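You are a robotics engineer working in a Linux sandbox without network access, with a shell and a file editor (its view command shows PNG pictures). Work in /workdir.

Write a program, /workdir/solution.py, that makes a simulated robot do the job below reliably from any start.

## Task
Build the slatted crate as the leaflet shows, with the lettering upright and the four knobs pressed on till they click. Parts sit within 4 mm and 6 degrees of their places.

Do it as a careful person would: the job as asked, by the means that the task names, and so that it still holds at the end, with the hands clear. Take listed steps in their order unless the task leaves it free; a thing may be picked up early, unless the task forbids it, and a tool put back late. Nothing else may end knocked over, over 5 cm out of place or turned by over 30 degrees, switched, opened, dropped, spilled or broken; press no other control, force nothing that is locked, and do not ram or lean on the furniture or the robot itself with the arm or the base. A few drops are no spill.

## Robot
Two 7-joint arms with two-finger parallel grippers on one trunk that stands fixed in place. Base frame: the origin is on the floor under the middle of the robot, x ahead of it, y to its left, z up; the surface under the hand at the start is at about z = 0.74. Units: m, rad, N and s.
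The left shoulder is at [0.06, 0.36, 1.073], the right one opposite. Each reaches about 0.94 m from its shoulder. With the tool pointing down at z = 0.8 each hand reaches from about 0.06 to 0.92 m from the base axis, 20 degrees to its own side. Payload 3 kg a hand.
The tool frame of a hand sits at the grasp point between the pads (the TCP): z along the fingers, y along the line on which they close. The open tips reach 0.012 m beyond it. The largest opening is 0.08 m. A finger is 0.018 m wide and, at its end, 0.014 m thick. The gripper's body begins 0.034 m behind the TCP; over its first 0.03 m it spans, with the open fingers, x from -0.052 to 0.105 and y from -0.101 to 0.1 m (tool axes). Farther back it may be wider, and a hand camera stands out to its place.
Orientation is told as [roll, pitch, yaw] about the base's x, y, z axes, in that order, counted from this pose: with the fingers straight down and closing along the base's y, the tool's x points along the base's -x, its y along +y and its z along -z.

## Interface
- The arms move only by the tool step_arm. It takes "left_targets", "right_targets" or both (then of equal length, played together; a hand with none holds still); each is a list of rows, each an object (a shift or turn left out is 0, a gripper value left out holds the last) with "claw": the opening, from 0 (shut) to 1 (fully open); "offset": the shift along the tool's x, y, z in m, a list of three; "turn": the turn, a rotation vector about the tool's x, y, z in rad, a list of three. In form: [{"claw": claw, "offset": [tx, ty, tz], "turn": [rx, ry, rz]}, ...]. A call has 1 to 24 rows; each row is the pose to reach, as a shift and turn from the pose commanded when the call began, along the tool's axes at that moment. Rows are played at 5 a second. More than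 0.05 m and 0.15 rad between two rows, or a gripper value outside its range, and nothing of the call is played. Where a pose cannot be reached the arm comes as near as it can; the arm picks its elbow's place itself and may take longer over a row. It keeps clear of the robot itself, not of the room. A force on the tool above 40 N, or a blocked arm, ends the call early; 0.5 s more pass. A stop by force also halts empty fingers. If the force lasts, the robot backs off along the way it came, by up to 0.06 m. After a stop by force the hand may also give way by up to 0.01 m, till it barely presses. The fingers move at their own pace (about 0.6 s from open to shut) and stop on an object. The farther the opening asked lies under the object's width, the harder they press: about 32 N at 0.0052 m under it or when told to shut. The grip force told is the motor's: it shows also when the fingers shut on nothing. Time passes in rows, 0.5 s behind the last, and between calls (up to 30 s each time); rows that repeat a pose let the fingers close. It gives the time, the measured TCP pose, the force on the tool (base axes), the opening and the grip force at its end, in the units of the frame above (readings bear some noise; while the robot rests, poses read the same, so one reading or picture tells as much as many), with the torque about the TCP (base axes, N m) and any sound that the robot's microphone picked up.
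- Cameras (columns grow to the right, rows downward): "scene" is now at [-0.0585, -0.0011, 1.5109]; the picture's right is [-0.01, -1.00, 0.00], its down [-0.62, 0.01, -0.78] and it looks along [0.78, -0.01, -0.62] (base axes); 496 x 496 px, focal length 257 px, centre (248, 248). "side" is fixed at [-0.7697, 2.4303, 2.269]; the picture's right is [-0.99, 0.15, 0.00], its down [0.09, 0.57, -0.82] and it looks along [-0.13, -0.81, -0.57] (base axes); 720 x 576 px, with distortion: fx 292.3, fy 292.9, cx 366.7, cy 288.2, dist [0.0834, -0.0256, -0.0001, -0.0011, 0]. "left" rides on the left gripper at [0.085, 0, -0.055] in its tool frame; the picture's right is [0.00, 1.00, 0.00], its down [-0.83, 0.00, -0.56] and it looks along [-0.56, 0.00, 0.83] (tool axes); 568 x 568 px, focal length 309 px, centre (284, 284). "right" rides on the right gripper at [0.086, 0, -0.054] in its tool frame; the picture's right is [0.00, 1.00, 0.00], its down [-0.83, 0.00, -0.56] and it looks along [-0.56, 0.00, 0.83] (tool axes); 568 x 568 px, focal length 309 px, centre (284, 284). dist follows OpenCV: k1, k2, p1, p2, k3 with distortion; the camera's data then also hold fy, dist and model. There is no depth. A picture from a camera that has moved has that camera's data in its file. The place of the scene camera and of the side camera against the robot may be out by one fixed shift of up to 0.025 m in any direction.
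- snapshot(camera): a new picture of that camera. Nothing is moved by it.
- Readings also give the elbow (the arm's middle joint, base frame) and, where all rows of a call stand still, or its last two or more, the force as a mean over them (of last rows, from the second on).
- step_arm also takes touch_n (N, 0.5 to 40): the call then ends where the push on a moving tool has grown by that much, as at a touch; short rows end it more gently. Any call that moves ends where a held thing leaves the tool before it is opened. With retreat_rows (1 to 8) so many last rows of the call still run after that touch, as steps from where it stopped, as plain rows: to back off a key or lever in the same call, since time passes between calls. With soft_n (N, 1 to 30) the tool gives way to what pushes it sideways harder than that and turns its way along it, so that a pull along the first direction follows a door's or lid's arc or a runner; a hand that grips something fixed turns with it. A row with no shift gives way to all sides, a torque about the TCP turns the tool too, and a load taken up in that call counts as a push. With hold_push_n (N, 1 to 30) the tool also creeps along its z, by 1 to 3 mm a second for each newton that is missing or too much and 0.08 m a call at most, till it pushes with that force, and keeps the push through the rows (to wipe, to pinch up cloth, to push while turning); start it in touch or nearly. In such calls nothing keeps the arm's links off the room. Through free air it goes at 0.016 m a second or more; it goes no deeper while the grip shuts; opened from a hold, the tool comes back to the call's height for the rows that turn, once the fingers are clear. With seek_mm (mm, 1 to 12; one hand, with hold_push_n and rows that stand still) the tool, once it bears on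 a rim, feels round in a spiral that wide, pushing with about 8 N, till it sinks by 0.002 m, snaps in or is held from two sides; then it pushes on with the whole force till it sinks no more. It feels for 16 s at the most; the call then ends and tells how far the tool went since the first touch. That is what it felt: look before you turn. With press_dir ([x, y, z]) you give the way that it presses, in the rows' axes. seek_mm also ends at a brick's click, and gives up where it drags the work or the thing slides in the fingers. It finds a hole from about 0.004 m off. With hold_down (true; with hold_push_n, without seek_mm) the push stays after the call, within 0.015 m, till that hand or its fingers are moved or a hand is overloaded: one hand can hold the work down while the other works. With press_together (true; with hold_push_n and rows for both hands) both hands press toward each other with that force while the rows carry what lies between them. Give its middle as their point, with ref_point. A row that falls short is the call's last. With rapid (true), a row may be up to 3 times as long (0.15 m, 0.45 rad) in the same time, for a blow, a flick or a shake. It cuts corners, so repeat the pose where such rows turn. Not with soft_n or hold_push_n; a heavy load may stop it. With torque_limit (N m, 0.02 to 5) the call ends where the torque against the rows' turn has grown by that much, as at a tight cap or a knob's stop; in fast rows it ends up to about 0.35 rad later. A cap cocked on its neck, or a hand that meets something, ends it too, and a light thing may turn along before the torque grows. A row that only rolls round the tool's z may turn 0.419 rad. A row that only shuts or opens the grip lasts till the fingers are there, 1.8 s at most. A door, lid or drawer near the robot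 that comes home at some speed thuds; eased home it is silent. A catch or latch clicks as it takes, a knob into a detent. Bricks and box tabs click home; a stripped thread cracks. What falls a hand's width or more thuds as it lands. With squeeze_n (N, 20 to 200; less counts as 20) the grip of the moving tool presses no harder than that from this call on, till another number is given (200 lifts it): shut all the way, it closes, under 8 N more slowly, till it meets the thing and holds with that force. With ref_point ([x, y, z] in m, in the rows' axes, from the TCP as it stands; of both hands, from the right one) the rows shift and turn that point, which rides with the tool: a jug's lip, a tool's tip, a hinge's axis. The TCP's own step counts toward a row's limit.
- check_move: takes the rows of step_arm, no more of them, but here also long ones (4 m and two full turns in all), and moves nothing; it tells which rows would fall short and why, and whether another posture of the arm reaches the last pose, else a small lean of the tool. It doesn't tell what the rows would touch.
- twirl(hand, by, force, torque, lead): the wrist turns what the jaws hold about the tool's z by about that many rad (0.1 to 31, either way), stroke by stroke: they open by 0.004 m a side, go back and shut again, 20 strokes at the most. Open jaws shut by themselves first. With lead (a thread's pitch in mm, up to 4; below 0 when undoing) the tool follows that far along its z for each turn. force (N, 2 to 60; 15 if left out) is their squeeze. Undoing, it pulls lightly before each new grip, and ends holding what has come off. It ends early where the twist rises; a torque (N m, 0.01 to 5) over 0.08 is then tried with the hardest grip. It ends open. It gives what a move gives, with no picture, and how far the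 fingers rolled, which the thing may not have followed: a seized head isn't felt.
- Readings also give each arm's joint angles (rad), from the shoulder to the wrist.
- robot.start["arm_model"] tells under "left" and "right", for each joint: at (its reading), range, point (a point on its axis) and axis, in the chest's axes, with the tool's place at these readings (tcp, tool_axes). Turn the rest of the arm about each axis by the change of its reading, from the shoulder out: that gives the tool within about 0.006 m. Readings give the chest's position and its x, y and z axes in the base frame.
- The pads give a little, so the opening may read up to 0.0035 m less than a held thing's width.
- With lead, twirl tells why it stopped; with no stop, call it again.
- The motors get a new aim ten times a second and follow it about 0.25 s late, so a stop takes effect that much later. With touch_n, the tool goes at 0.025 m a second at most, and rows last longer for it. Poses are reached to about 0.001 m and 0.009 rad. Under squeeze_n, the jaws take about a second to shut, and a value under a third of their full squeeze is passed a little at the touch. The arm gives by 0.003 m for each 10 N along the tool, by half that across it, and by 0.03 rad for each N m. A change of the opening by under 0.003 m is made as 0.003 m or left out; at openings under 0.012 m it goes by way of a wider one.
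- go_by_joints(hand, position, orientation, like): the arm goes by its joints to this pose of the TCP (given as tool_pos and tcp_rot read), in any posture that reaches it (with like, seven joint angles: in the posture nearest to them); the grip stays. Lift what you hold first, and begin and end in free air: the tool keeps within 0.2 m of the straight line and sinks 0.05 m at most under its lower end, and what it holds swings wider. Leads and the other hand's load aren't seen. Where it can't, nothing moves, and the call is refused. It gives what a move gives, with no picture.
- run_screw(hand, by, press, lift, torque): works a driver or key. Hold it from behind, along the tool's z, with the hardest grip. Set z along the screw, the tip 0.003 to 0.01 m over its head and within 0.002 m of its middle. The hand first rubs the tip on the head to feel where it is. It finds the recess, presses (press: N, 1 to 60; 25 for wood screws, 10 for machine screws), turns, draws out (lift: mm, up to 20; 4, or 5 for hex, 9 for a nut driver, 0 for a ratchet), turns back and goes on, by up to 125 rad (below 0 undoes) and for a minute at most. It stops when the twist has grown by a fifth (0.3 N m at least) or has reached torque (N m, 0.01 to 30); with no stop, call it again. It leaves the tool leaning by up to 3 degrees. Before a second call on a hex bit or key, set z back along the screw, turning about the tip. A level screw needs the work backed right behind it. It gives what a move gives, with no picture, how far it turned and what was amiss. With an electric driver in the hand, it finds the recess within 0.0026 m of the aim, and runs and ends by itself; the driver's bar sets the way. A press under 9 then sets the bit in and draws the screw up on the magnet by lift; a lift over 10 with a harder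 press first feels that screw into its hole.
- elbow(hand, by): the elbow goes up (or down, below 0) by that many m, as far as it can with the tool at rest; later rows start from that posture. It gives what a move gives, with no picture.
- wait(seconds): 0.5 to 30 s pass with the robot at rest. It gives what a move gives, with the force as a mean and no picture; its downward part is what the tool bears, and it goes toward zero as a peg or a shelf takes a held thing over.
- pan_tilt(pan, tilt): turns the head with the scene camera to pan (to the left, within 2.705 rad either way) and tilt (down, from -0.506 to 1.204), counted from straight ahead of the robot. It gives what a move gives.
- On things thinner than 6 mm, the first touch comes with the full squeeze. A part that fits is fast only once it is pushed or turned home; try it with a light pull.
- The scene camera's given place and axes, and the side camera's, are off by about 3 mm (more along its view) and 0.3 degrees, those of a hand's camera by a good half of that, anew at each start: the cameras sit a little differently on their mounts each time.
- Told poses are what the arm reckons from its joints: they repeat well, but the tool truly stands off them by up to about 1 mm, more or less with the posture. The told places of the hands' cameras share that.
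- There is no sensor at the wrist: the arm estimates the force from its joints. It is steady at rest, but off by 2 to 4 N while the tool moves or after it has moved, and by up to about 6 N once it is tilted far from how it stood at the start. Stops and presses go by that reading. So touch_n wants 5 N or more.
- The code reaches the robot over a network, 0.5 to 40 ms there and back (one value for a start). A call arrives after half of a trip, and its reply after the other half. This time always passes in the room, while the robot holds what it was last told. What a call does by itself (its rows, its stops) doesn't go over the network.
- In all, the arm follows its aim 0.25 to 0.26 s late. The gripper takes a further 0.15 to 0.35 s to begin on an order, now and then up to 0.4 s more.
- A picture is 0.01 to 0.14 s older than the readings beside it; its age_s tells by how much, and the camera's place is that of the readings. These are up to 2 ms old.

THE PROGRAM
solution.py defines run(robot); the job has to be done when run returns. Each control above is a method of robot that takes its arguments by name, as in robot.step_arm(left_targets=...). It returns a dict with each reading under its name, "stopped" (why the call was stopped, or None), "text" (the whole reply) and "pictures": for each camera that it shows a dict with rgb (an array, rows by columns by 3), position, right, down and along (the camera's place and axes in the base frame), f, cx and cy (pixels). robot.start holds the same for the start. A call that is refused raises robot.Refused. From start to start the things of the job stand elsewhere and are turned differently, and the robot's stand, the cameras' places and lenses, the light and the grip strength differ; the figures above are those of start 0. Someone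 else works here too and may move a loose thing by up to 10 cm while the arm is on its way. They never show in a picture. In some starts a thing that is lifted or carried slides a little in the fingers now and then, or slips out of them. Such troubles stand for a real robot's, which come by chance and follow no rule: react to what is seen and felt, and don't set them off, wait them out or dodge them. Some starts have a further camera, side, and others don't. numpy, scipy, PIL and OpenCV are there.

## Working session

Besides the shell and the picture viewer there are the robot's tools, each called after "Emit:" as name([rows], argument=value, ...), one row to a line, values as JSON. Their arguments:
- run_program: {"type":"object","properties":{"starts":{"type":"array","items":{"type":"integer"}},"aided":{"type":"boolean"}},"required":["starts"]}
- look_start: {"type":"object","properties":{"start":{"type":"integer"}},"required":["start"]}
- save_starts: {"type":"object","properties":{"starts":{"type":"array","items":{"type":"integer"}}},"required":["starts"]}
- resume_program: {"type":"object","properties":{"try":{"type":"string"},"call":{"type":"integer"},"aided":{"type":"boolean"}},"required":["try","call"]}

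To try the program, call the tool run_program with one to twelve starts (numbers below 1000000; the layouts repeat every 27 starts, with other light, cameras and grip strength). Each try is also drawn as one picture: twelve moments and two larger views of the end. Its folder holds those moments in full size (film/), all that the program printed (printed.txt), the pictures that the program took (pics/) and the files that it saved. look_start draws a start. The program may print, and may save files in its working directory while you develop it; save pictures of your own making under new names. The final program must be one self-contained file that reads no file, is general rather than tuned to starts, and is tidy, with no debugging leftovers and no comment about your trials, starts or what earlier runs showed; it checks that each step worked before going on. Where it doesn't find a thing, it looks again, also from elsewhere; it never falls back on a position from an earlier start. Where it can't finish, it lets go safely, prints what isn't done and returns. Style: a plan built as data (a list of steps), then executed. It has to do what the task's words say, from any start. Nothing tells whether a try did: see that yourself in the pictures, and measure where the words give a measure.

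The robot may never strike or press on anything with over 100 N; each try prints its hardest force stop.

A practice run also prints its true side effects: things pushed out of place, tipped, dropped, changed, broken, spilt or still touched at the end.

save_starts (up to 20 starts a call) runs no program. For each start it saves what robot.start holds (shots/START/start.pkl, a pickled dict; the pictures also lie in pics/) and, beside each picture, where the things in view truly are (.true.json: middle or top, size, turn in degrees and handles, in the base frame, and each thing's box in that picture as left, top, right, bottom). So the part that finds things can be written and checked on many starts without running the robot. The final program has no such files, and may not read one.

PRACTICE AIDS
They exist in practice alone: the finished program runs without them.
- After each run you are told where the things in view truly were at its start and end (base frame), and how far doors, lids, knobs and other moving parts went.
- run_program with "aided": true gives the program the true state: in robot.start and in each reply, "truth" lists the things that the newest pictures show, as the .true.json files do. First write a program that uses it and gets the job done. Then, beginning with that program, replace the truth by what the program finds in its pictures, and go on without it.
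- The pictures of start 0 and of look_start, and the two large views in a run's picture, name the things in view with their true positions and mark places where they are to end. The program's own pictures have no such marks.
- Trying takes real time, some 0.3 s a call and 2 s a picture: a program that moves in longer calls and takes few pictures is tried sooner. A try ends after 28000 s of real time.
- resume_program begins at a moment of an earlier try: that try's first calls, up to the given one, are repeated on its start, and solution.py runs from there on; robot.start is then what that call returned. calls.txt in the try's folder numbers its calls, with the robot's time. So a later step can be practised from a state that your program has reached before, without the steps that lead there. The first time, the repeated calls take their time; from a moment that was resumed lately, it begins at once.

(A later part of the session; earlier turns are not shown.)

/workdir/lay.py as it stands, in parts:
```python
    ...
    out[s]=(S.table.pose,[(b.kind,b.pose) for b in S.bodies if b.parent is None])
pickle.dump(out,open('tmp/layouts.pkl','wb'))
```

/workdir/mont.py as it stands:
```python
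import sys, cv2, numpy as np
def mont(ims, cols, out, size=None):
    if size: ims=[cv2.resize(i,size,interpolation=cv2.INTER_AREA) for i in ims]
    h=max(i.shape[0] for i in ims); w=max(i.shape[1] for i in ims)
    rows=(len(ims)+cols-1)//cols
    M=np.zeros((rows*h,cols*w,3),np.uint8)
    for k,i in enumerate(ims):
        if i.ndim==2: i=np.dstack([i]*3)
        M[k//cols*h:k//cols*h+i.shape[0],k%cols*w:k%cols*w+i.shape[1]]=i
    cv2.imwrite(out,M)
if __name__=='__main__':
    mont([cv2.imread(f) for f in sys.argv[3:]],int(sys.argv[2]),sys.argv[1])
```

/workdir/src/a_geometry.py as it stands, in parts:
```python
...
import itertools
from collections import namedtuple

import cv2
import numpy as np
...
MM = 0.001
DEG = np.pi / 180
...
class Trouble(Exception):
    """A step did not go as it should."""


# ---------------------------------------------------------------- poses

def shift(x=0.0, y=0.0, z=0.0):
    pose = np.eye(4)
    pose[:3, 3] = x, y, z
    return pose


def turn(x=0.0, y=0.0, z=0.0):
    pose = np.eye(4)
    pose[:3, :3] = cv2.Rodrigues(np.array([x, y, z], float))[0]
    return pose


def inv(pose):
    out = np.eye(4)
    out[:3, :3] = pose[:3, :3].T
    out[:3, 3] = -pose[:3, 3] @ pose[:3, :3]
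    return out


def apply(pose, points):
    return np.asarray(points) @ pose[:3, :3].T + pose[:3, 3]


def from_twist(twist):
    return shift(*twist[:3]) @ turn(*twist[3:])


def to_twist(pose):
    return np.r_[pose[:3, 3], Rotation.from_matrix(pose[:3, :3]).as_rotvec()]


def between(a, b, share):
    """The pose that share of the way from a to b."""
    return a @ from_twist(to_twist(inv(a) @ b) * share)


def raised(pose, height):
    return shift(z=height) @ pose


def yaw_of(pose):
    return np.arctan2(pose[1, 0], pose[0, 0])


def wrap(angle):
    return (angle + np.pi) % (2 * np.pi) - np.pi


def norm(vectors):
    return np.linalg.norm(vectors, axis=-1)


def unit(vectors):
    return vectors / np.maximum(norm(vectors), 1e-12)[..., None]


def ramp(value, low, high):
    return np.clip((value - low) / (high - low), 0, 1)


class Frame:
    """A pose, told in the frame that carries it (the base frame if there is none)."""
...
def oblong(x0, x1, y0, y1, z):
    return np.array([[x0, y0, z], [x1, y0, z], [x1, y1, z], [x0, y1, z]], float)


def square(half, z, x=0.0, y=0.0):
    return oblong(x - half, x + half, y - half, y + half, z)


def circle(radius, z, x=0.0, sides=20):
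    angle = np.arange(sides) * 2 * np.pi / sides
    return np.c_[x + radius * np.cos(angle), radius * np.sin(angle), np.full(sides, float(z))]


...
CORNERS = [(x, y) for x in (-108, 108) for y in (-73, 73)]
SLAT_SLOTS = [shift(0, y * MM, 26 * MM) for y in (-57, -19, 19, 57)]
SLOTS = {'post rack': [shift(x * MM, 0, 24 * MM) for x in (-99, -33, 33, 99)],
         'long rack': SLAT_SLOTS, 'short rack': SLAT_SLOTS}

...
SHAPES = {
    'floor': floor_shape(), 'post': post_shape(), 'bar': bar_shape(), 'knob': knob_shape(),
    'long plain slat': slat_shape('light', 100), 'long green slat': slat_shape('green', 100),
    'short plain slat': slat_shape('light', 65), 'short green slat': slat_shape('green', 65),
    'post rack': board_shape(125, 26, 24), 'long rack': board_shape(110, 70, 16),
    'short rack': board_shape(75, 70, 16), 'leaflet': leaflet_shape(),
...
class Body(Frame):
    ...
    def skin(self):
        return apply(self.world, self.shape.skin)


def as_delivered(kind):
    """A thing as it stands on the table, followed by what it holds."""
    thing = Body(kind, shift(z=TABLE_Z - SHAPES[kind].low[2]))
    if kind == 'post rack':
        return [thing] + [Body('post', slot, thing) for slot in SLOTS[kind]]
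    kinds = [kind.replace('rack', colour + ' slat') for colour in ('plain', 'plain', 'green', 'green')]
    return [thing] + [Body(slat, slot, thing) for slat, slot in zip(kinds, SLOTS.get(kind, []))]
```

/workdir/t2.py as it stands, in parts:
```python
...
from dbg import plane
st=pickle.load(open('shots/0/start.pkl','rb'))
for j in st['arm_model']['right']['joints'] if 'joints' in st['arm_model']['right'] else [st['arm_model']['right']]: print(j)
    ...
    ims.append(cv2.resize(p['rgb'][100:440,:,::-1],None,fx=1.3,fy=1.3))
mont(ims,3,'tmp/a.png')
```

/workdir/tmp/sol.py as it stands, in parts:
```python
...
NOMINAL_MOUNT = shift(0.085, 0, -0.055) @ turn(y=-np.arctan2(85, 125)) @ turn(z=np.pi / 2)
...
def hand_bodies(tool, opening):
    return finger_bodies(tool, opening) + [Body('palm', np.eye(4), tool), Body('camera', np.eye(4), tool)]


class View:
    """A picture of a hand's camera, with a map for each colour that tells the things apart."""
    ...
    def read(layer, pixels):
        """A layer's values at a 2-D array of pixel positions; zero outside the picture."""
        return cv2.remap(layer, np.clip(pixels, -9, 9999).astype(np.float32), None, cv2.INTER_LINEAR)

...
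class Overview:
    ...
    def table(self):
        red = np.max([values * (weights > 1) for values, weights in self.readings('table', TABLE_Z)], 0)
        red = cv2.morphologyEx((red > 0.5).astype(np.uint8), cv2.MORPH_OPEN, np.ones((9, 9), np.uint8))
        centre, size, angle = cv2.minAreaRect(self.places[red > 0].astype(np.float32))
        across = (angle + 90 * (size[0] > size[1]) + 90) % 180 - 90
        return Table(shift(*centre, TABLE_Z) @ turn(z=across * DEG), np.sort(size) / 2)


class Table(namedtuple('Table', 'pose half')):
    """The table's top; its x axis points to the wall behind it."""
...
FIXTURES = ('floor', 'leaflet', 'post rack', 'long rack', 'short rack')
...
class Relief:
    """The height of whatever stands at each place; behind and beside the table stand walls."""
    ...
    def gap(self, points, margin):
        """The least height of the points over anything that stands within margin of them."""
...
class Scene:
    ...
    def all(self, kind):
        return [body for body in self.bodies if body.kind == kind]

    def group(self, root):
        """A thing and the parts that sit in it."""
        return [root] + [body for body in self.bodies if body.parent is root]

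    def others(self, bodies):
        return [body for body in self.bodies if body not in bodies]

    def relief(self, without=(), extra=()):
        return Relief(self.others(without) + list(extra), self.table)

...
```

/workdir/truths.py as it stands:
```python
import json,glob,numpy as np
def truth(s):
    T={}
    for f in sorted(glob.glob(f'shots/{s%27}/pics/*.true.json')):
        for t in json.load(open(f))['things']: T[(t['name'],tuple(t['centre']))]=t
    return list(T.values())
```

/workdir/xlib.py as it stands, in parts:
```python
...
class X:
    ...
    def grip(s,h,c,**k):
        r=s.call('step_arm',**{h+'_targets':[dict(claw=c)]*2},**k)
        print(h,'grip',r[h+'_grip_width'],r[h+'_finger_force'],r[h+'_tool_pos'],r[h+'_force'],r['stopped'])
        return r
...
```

```bash
cd /workdir && python -c "
import pickle
st=pickle.load(open('shots/0/start.pkl','rb'));print(st['arm_model']['left']['range'][6],list(st))" && cat > src/d_arm.py <<'E'


# ---------------------------------------------------------------- the arms

DOWN = np.diag([-1.0, 1.0, -1.0, 1.0])
WIDE = 0.08
FULL_SPAN = 0.715


def hand_pose(x, y, z, yaw=0.0, tilt=0.0):
    """Fingers down, turned by yaw, then tilted so that the camera looks farther ahead."""
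    return shift(x, y, z) @ turn(z=yaw) @ DOWN @ turn(y=-tilt)


class Arm:
    def __init__(self, robot, name):
        self.robot, self.name = robot, name
        model = robot.start['arm_model'][name]
        self.shoulder = np.add(model['point'][0], robot.start['chest position'])
        self.side = np.sign(self.shoulder[1])
        self.mid_roll = -np.mean(model['range'][6])
        self.rest = hand_pose(0.47, 0.41 * self.side, 1.05, -0.6 * self.side)
        self.tool, self.mount = Frame(np.eye(4)), Frame(NOMINAL_MOUNT)
        self.grip = Frame(np.eye(4), self.tool)
        self.load = self.grasp = None
        self.note(robot.start)
        self.aim = self.tool.pose

    def note(self, reply):
        angles = Rotation.from_euler('xyz', reply[self.name + '_tcp_rot']).as_rotvec()
        self.tool.pose = shift(*reply[self.name + '_tool_pos']) @ turn(*angles) @ DOWN
        self.opening = reply[self.name + '_grip_width']
        self.force = np.array(reply[self.name + '_force'])
        self.report = reply.get('text', '')

    def wrist(self, poses):
        axis = poses[..., :3, 2]
        flange = poses[..., :3, 3] - 0.207 * axis
        return flange + 0.088 * unit(np.cross(axis, np.cross(self.shoulder - flange, axis)))

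    def strain(self, poses):
        """0 for easy poses, up to 3 at the end of the arm's reach, infinite beyond its joints."""
        back = self.shoulder - self.wrist(poses)
        span = norm(back)
        x, y, z = np.moveaxis(np.einsum('...i,...ij->...j', back, poses[..., :3, :3]), -1, 0)
        roll = np.abs(wrap(np.arctan2(y, x) - self.mid_roll))
        forearm = np.arccos(np.clip((span ** 2 + 0.3928 ** 2 - 0.3266 ** 2) / (2 * 0.3928 * span), -1, 1)) + 0.21
        possible = (span < FULL_SPAN) & (span > 0.25) & (roll < 2.6) & (np.arccos(-z / span) - forearm > -0.4)
        return np.where(possible, 3 * ramp(span, 0.685, FULL_SPAN) ** 2 + 0.5 * ramp(roll, 0.5, 2.6) ** 2, np.inf)

    def line(self, a, b, step=0.045, angle=0.13):
        """Poses on the straight way from a to b, rolling the way that the wrist can go."""
        ends = []
        for pose in (a, b):
            lean = pose @ DOWN
            yaw = np.arctan2(lean[1, 0] - lean[0, 1], lean[0, 0] + lean[1, 1])
            ahead = self.wrist(pose) - self.shoulder
            easiest = np.arctan2(ahead[1], ahead[0]) + self.mid_roll
            ends.append(np.r_[to_twist(lean @ turn(z=-yaw))[:5], easiest + wrap(yaw - easiest)])
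        change = ends[1] - ends[0]
        count = max(1, int(np.ceil(max(norm(change[:3]) / step, (norm(change[3:5]) + abs(change[5])) / angle))))
        return [shift(*row[:3]) @ turn(*row[3:5]) @ turn(z=row[5]) for row in np.linspace(*ends, count + 1)[1:]]

    def play(self, poses, opening=None, **options):
        """Goes through the poses. Tells why the arm stopped early, or None."""
        claw = {} if opening is None else {'claw': float(np.clip(opening / WIDE, 0, 1))}
        for first in range(0, len(poses), 24):
            batch = poses[first:first + 24]
            twists = [to_twist(inv(self.aim) @ pose).tolist() for pose in batch]
            rows = [{'offset': twist[:3], 'turn': twist[3:], **claw} for twist in twists]
            reply = self.robot.step_arm(**{self.name + '_targets': rows}, **options)
            self.note(reply)
            miss = to_twist(inv(batch[-1]) @ self.tool.pose)
            near = norm(miss[:3]) < 1.5 * MM and norm(miss[3:]) < 0.012 and not reply['stopped']
            self.aim = between(batch[-1], self.tool.pose, 0.4 if near else 1.0)
            if self.load and self.opening < 0.45 * self.grasp.width:
                raise Dropped(f'the {self.load.kind} slipped out of the fingers')
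            if reply['stopped']:
                return reply['stopped']
            if norm(miss[:3]) > 8 * MM or norm(miss[3:]) > 0.08:
                return 'the arm fell short'
        return None

    def move(self, pose, opening=None, step=0.03, **options):
        return self.play(self.line(self.aim, pose, step) + [pose], opening, **options)

    def set_fingers(self, opening):
        self.play([self.aim] * 3, opening)

    def hold(self, part, grasp):
        """From now on the part rides with the hand; the pads have squared it up between them."""
        self.grip.pose = from_twist(to_twist(inv(self.tool.pose) @ part.world @ grasp.pose) * [1, 0, 1, 0, 1, 0])
        part.parent, part.pose = self.grip, inv(grasp.pose)
        self.load, self.grasp = part, grasp

    def placing(self, pose):
        """The hand's pose that puts its load at that pose."""
        return pose @ inv(self.grip.pose @ self.load.pose)

    def bodies(self):
        return hand_bodies(self.tool, self.opening)

    def look(self):
        picture = self.robot.snapshot(camera=self.name)['pictures'][self.name]
        axes = Rotation.from_matrix(np.c_[picture['right'], picture['down'], picture['along']]).as_rotvec()
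        pose = turn(*axes) @ inv(NOMINAL_MOUNT)
        pose[:3, 3] = self.tool.pose[:3, 3]
        self.tool.pose = pose
        return View(picture, Frame(pose), self.mount, self.opening)
E
cat > src/e_planning.py <<'E'


# ---------------------------------------------------------------- choosing grasps, paths and spots

def crate_places(spots, height, yaw=0.0):
    return [shift(x * MM, y * MM, height * MM) @ turn(z=yaw) for x, y in spots]


LONG_SIDES, SHORT_SIDES = [(0, -73), (0, 73)], [(-108, 0), (108, 0)]
PLACES = {
    'post': crate_places(CORNERS, 24),
    'long plain slat': crate_places(LONG_SIDES, 46), 'short plain slat': crate_places(SHORT_SIDES, 46, np.pi / 2),
    'long green slat': crate_places(LONG_SIDES, 90), 'short green slat': crate_places(SHORT_SIDES, 90, np.pi / 2),
    'bar': crate_places(SHORT_SIDES, 119, np.pi / 2), 'knob': crate_places(CORNERS, 135.5),
}
FIRM = 3.0  # grasps that cost more serve to move a part, but not to fit it
CLEAR = 12 * MM

Grasp = namedtuple('Grasp', 'pose width opening cost')
Way = namedtuple('Way', 'cost arm part grasp goal')


def spins(kind):
    """The turns about its upright that leave a part as it was."""
    count = {'post': 4, 'knob': 12}.get(kind, 2)
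    return [turn(z=2 * np.pi * i / count) for i in range(count)]


def touches(bodies, points, margin):
    for body in bodies:
        local, boxes = apply(inv(body.world), points)[:, None], body.shape.boxes
        if ((local > boxes[:, 0] - margin) & (local < boxes[:, 1] + margin)).all(2).any():
            return True
    return False


@lru_cache(maxsize=None)
def grasps(kind):
    """Ways to hold a part from above: along it, at a depth, tilted, with more or less room."""
    shape = SHAPES[kind]
    width = 24 * MM if kind == 'knob' else 2 * shape.high[1]
    heights = {'post': (83, 74, 60), 'knob': (5, 8), 'bar': (7.5, 10.5)}.get(kind, (8, 12))
    lengths = [x for x in (0, 13, 26, 38, 54, 70) if x == 0 or (x + 10) * MM < shape.high[0]]
    hand = hand_bodies(None, width)[2:]
    found = []
    for x, depth, tilt in itertools.product({*lengths, *(-x for x in lengths)}, range(len(heights)),
                                            (0, 10, -10, 18, -18, 26, -26, 35, -35, 45, -45)):
        pose = hand_pose(x * MM, 0, heights[depth] * MM, tilt=tilt * DEG)
        cost = (x / 32) ** 2 + (tilt / 24) ** 2 + 0.4 * depth
        if not touches(hand, apply(inv(pose), shape.skin), 3 * MM):
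            found += [Grasp(spin @ pose, width, width + room * MM, cost + extra)
                      for spin in spins(kind) for room, extra in ((18, 0), (9, 0.3))]
    return found


@lru_cache(maxsize=32)
def hand_points(opening):
    """Points on the fingers, and on the rest of the hand."""
    skins = [body.skin for body in hand_bodies(None, opening)]
    return np.vstack(skins[:2]), np.vstack(skins[2:])


def wrist_points(arm, pose):
    return arm.wrist(pose) + np.vstack([circle(75, -20), circle(45, -65), [[0, 0, -75]]]) * MM


def cramp(arm, pose, opening, relief):
    """0 where the hand has room, 1 where it is tight, infinite where it would touch something."""
    fingers, palm = (apply(pose, points) for points in hand_points(opening))
    palm = np.vstack([palm, wrist_points(arm, pose)])
    if relief.gap(fingers, 1.5 * MM) < 0.9 * MM or relief.gap(palm, 4.5 * MM) < 3 * MM:
        return np.inf
    return float(relief.gap(fingers, 4.5 * MM) < 0.9 * MM or relief.gap(palm, 9 * MM) < 7 * MM)


def best_way(arms, part, goals, relief, limit=FIRM, lift=0.05):
    """The easiest grasp that works both where the part is and at one of its goal poses, or None."""
    options = [grasp for grasp in grasps(part.kind) if grasp.cost <= limit]
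    poses = np.array([part.world, *goals])[:, None] @ np.array([grasp.pose for grasp in options])
    best = None
    for arm in arms:
        strain = np.maximum(arm.strain(poses), arm.strain(raised(poses, lift)))
        costs = strain[0] + strain[1:] + [grasp.cost for grasp in options]
        room = lru_cache(maxsize=None)(lambda i, j, arm=arm: cramp(arm, poses[i, j], options[j].opening, relief))
        for i, j in zip(*np.unravel_index(np.argsort(costs, None), costs.shape)):
            to_beat = best.cost if best else np.inf
            if costs[i, j] >= to_beat:
                break
            if costs[i, j] + room(0, j) < to_beat and costs[i, j] + room(0, j) + room(i + 1, j) < to_beat:
                best = Way(costs[i, j] + room(0, j) + room(i + 1, j), arm, part, options[j], goals[i])
    return best


def cheapest(ways):
    return min(filter(None, ways), key=lambda way: way.cost, default=None)


def at_height(pose, height):
    return raised(pose, height - pose[2, 3])


def clear_height(arm, pose, opening, relief):
    """The lowest height at which the hand, so turned, passes over everything with its load."""
    points = np.vstack(hand_points(round(opening, 3)))
    if arm.load:
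        points = np.vstack([points, apply(inv(arm.tool.pose), arm.load.skin)])
    points = np.vstack([apply(pose, points), wrist_points(arm, pose)])
    return pose[2, 3] - relief.gap(points, CLEAR) + CLEAR


def route(arm, goal, opening, relief):
    """Corners of a free path for the hand: up, across and down, nearer the shoulder if need be."""
    def drawn_in(pose, distance):
        return shift(*unit((arm.shoulder - pose[:3, 3])[:2]) * distance) @ pose

    for first, second in sorted(itertools.product((0, 0.05, 0.12, 0.22), repeat=2), key=sum):
        stops = [arm.aim, drawn_in(arm.aim, first), drawn_in(goal, second), goal]
        corners = [arm.aim]
        for a, b in zip(stops, stops[1:]):
            line = [a] + arm.line(a, b, CLEAR, 0.1)
            needed = [clear_height(arm, pose, opening, relief) for pose in line]
            if any(pose[2, 3] < height - 3 * MM for pose, height in zip(line, needed)):
                corners += [at_height(pose, max(pose[2, 3], *needed)) for pose in (a, b)]
            corners.append(b)
        poses = [pose for a, b in zip(corners, corners[1:]) for pose in arm.line(a, b)]
        if np.isfinite(arm.strain(np.array(poses), leeway=1)).all():
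            return [b for a, b in zip(corners, corners[1:]) if not np.allclose(a, b, atol=1e-4)]
    raise Trouble(f'the {arm.name} hand has no free way')


def slides(pose, distance, step, angle, angle_step):
    """Poses on the table round the given one."""
    steps = np.arange(-(distance // step), distance // step + 1) * step
    turns = [pose @ turn(z=a) for a in np.arange(-angle, angle + 1, angle_step) * DEG]
    moves = [shift(x, y) for x in steps for y in steps if np.hypot(x, y) <= distance]
    return (np.array(moves)[:, None] @ np.array(turns)).reshape(-1, 4, 4)


def spread(poses, points):
    """The points at each of the poses."""
    return np.einsum('nij,pj->npi', poses[:, :3, :3], points) + poses[:, None, :3, 3]


def effort(pose, goals):
    """How far a thing's rim has to slide to reach each goal."""
    corners = square(100, 0) * MM
    return norm(spread(goals, corners) - apply(pose, corners)).mean(1)


def best_slide(thing, goals, costs, table, relief, margin):
    """The cheapest goal that the thing can be slid to without meeting anything, or None."""
    top = thing.shape.skin[thing.shape.skin[:, 2] == 0] + [0, 0, 3 * MM]
    inset = table.inset(spread(goals, thing.shape.corners)).min(1)
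    costs = np.where(inset > min(4 * MM, table.inset(thing.skin).min() - 2 * MM), costs, np.inf)
    for i in np.argsort(costs)[:np.isfinite(costs).sum()]:
        if effort(thing.pose, goals[[i]])[0] < 4 * MM:
            return thing.pose
        if relief.gap(apply(goals[i], top), margin) > 0:
            way = np.array([between(thing.pose, goals[i], share) for share in np.linspace(0.1, 1, 10)])
            if relief.gap(spread(way, top), 3 * MM).min() > 0:
                return goals[i]
    return None


def nearest_arm(arms, thing):
    return min(arms, key=lambda arm: norm(arm.shoulder - thing.middle))


def work_spot(scene, arms):
    """Where the crate should stand for both hands to reach it and have room round it."""
    floor, = scene.all('floor')
    goals = slides(floor.pose, 0.26, 0.01, 45, 7.5)
    costs = 25 * effort(floor.pose, goals)
    for rack, spots, height in (('post rack', CORNERS, 140), ('long rack', LONG_SIDES + SHORT_SIDES, 55)):
        arm = nearest_arm(arms, scene.all(rack)[0])
        for place in crate_places(spots, height):
            costs += arm.strain((goals @ place)[:, None] @ np.array(spins('post')) @ DOWN).min(1)
    fixed = Relief([body for body in scene.others([floor]) if body.kind in FIXTURES], scene.table)
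    hand_room = np.vstack([oblong(-60, 60, -174, 174, 80), oblong(-209, 209, -50, 50, 80),
                           oblong(-165, 165, -130, 130, 120)]) * MM
    costs[fixed.gap(spread(goals, hand_room), CLEAR) < CLEAR] = np.inf
    return best_slide(floor, goals, costs, scene.table, fixed, 18 * MM)


def rack_spot(scene, arms, rack, home):
    """Where a rack should stand, not far from its home, for its parts to be within reach."""
    goals = np.vstack([[rack.pose], slides(home, 42 * MM, 6 * MM, 25, 6.25)])
    costs = 25 * effort(rack.pose, goals) + 2.0 * (np.arange(len(goals)) > 0)
    for part in scene.group(rack)[1:]:
        options = grasps(part.kind)[::2]
        poses = (goals @ part.pose)[:, None] @ np.array([grasp.pose for grasp in options])
        ease = nearest_arm(arms, rack).strain(poses) + [grasp.cost for grasp in options]
        costs += np.minimum(ease.min(1), 100)
    return best_slide(rack, goals, costs, scene.table, scene.relief(scene.group(rack)), 4.5 * MM)
E
python - <<'E'
s=open('/workdir/src/a_geometry.py').read()
s=s.replace("from collections import namedtuple\n","from collections import namedtuple\nfrom functools import lru_cache\n")
s=s.replace('''    """A step did not go as it should."""
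''','''    """A step did not go as it should."""


class Dropped(Trouble):
    """A hand has lost its load."""
''')
open('/workdir/src/a_geometry.py','w').write(s)
s=open('/workdir/src/d_arm.py').read()
s=s.replace("def strain(self, poses):","def strain(self, poses, leeway=0):")
s=s.replace("""        possible = (span < FULL_SPAN) & (span > 0.25) & (roll < 2.6) & (np.arccos(-z / span) - forearm > -0.4)
""","""        possible = ((0.25 < span) & (span < FULL_SPAN + 3 * MM * leeway) & (roll < 2.6 + 0.15 * leeway)
                    & (np.arccos(-z / span) - forearm > -0.4 - 0.1 * leeway))
""")
open('/workdir/src/d_arm.py','w').write(s)
E
cat > t3.py <<'E'
from load import *
LAY=pickle.load(open('tmp/layouts.pkl','rb'))
class R: start=pickle.load(open('shots/0/start.pkl','rb'))
arms=[Arm(R,'left'),Arm(R,'right')]
def scene(s):
    S=Scene();S.table=Table(LAY[s][0],np.array([.245,.625]))
    for k,p in LAY[s][1]:
        g=as_delivered(k);g[0].pose=p;S.bodies+=g
    return S
def d(a,b): return 'None' if b is None else '%d,%d,%d°'%(*((b-a)[:2,3]*1e3).round(),round(wrap(yaw_of(b)-yaw_of(a))/DEG))
def plot(S,old=()):
    im=np.full((230,500,3),255,'u1')
    def px(P): return np.c_[250-(P[:,1]-.05)*370,215-(P[:,0]-.47)*370].round().astype('i4')
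    cv2.polylines(im,[px(apply(S.table.pose,oblong(-.245,.245,-.625,.625,0)))],True,(0,0,200))
    for b,p in old: cv2.polylines(im,[cv2.convexHull(px(apply(p,b.shape.corners)))],True,(220,200,180))
    for b in S.bodies: cv2.polylines(im,[cv2.convexHull(px(apply(b.world,b.shape.corners)))],True,(0,130,0) if b.shape.colour=='green' else (0,0,0))
    return im
if __name__=='__main__':
  ims=[]
  for s in range(27):
    S=scene(s);t=time.time();f=S.all('floor')[0];old=[(b,b.pose) for b in S.bodies if b.parent is None]
    g=work_spot(S,arms);o=[d(f.pose,g)]
    if g is not None: f.pose=g
    for k in('post rack','long rack','short rack'):
        r=S.all(k)[0];g=rack_spot(S,arms,r,r.pose);o.append(d(r.pose,g));r.pose=g
        o.append(' '.join('%.1f'%(w.cost if w else 99) for w in [best_way(arms,p,[hand_pose(.6,.4*np.sign(r.pose[1,3]),.95)@DOWN@q for q in spins('knob')],S.relief([p]),99) for p in S.group(r)[1:]]))
    print(s,' | '.join(o),'t%.0f'%(time.time()-t));im=plot(S,old);cv2.putText(im,str(s),(5,20),0,.7,(255,0,0),2);ims.append(im)
  mont(ims,4,'tmp/a.png')
E
python t3.py
```

```text
[-3.64774, 2.07694] ['stopped', 'text', 't', 'left_tool_pos', 'left_tcp_rot', 'left_force', 'left_wrist_torque', 'left_grip_width', 'left_finger_force', 'left_joint angles', 'left_elbow', 'right_tool_pos', 'right_tcp_rot', 'right_force', 'right_wrist_torque', 'right_grip_width', 'right_finger_force', 'right_joint angles', 'right_elbow', 'chest position', 'chest axes', 'head pan, tilt', 'pictures', 'arm_model']
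0 -90,-50,22° | 0,0,0° | 0.0 0.0 0.0 0.0 | 0,0,0° | 0.3 0.3 0.3 0.3 | -24,-18,-19° | 0.9 0.3 0.3 1.5 t1
1 -40,-130,7° | 0,0,0° | 0.0 0.0 0.0 1.2 | 0,0,0° | 0.3 0.3 0.3 0.3 | -42,0,-12° | 0.3 0.3 0.3 4.2 t1
2 -70,-120,22° | 0,0,0° | 0.0 0.0 0.0 0.0 | 0,0,0° | 0.3 0.3 0.3 0.3 | -42,0,-25° | 0.3 0.3 2.4 99.0 t1
3 -40,-120,-8° | 0,0,0° | 0.0 0.0 0.0 1.2 | 0,0,0° | 0.3 0.3 0.3 0.4 | -42,0,25° | 0.5 0.5 1.6 8.3 t1
4 -80,-80,22° | 0,0,0° | 0.0 0.0 0.0 1.0 | 0,0,0° | 0.3 0.3 0.3 0.3 | -42,0,25° | 0.4 0.4 0.5 1.9 t1
5 -70,-90,15° | 0,0,0° | 0.0 0.0 0.0 0.0 | 0,0,0° | 0.3 0.3 0.3 0.3 | -24,0,0° | 0.7 0.3 0.3 0.4 t1
6 -10,-40,-15° | 0,0,0° | 0.0 0.0 0.0 1.0 | 0,0,0° | 0.3 0.3 0.3 0.3 | -42,0,12° | 0.4 0.4 0.4 0.8 t1
7 -80,-30,15° | 0,0,0° | 0.0 0.0 0.0 0.0 | 0,0,0° | 0.3 0.3 0.3 0.3 | -42,0,25° | 0.4 0.4 0.6 1.2 t1
8 -80,-40,7° | 0,0,0° | 0.0 0.0 0.0 0.0 | 0,0,0° | 0.3 0.3 0.3 0.3 | -30,24,19° | 0.7 0.3 0.3 1.1 t1
9 -70,-20,22° | 0,0,0° | 0.0 0.0 0.0 1.0 | 0,0,0° | 0.3 0.3 0.3 0.3 | 0,0,0° | 0.3 0.4 0.9 99.0 t1
10 -80,-30,22° | 0,0,0° | 0.9 0.3 0.2 1.2 | 0,0,0° | 0.3 0.3 0.3 0.3 | 0,24,25° | 0.4 0.4 1.2 7.3 t1
11 -70,-70,22° | 0,0,0° | 0.0 0.0 0.0 1.0 | 0,0,0° | 0.3 0.3 0.3 0.3 | -42,0,12° | 0.4 0.4 0.4 0.6 t1
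12 -40,-30,15° | 0,0,0° | 0.0 0.0 0.0 0.0 | 0,0,0° | 0.3 0.3 0.3 0.3 | -42,0,25° | 0.4 0.4 0.5 1.6 t1
13 -80,-40,15° | 0,0,0° | 0.0 0.0 0.0 0.0 | 0,0,0° | 0.3 0.3 0.3 0.3 | -42,0,25° | 0.4 0.4 0.6 1.2 t1
14 -130,-70,0° | 0,0,0° | 0.5 0.1 0.1 0.4 | 0,0,0° | 0.3 0.3 0.3 0.3 | -42,0,25° | 0.4 0.4 1.1 4.3 t1
15 -10,-80,-45° | 0,0,0° | 0.0 0.0 0.0 1.0 | 0,0,0° | 0.3 0.3 0.3 0.3 | -42,0,25° | 0.4 0.5 0.7 2.4 t1
16 -50,-50,7° | 0,0,0° | 0.0 0.0 0.0 1.0 | 0,0,0° | 0.3 0.3 0.3 0.3 | -42,0,12° | 0.4 0.4 0.4 1.2 t1
17 -80,-50,7° | 0,0,0° | 0.0 0.0 0.0 1.0 | 0,0,0° | 0.3 0.3 0.3 0.3 | -30,0,0° | 0.3 0.3 0.3 0.4 t1
18 -40,-40,15° | 0,0,0° | 0.0 0.0 0.0 1.0 | 0,0,0° | 0.3 0.3 0.3 0.3 | -42,0,-25° | 0.3 0.3 0.4 99.0 t1
19 -80,-120,7° | 0,0,0° | 0.0 0.0 0.0 0.1 | 0,0,0° | 0.3 0.3 0.3 0.3 | -42,0,-25° | 0.3 0.3 0.5 1.1 t1
20 -80,-50,7° | 0,0,0° | 0.0 0.0 0.0 1.0 | 0,0,0° | 0.3 0.3 0.3 0.3 | -36,0,-6° | 0.7 0.3 0.3 0.4 t1
21 -40,-90,7° | 0,0,0° | 0.0 0.0 0.0 1.0 | 0,0,0° | 0.3 0.3 0.3 0.3 | -18,0,-13° | 0.3 0.3 0.3 3.3 t1
22 None | 0,0,0° | 0.0 0.0 0.0 0.0 | 0,0,0° | 0.3 0.3 0.3 0.3 | -42,0,-25° | 0.3 0.5 3.4 99.0 t1
23 -80,-180,7° | 0,0,0° | 0.0 0.0 0.0 1.2 | 0,0,0° | 0.3 0.3 0.3 0.3 | 0,0,0° | 0.3 99.0 99.0 99.0 t1
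24 -40,-40,15° | 0,0,0° | 0.0 0.0 0.0 1.0 | 0,0,0° | 0.3 0.3 0.3 0.3 | -30,24,12° | 0.7 0.3 0.3 1.1 t1
25 -40,-30,15° | 0,0,0° | 0.0 0.0 0.0 0.0 | 0,0,0° | 0.3 0.3 0.3 0.3 | -42,0,-6° | 0.3 0.3 0.3 0.6 t1
26 -100,-10,7° | 0,0,0° | 0.0 0.0 0.0 0.0 | 0,0,0° | 0.3 0.3 0.3 0.3 | -42,0,6° | 0.4 0.4 0.4 0.5 t1
```

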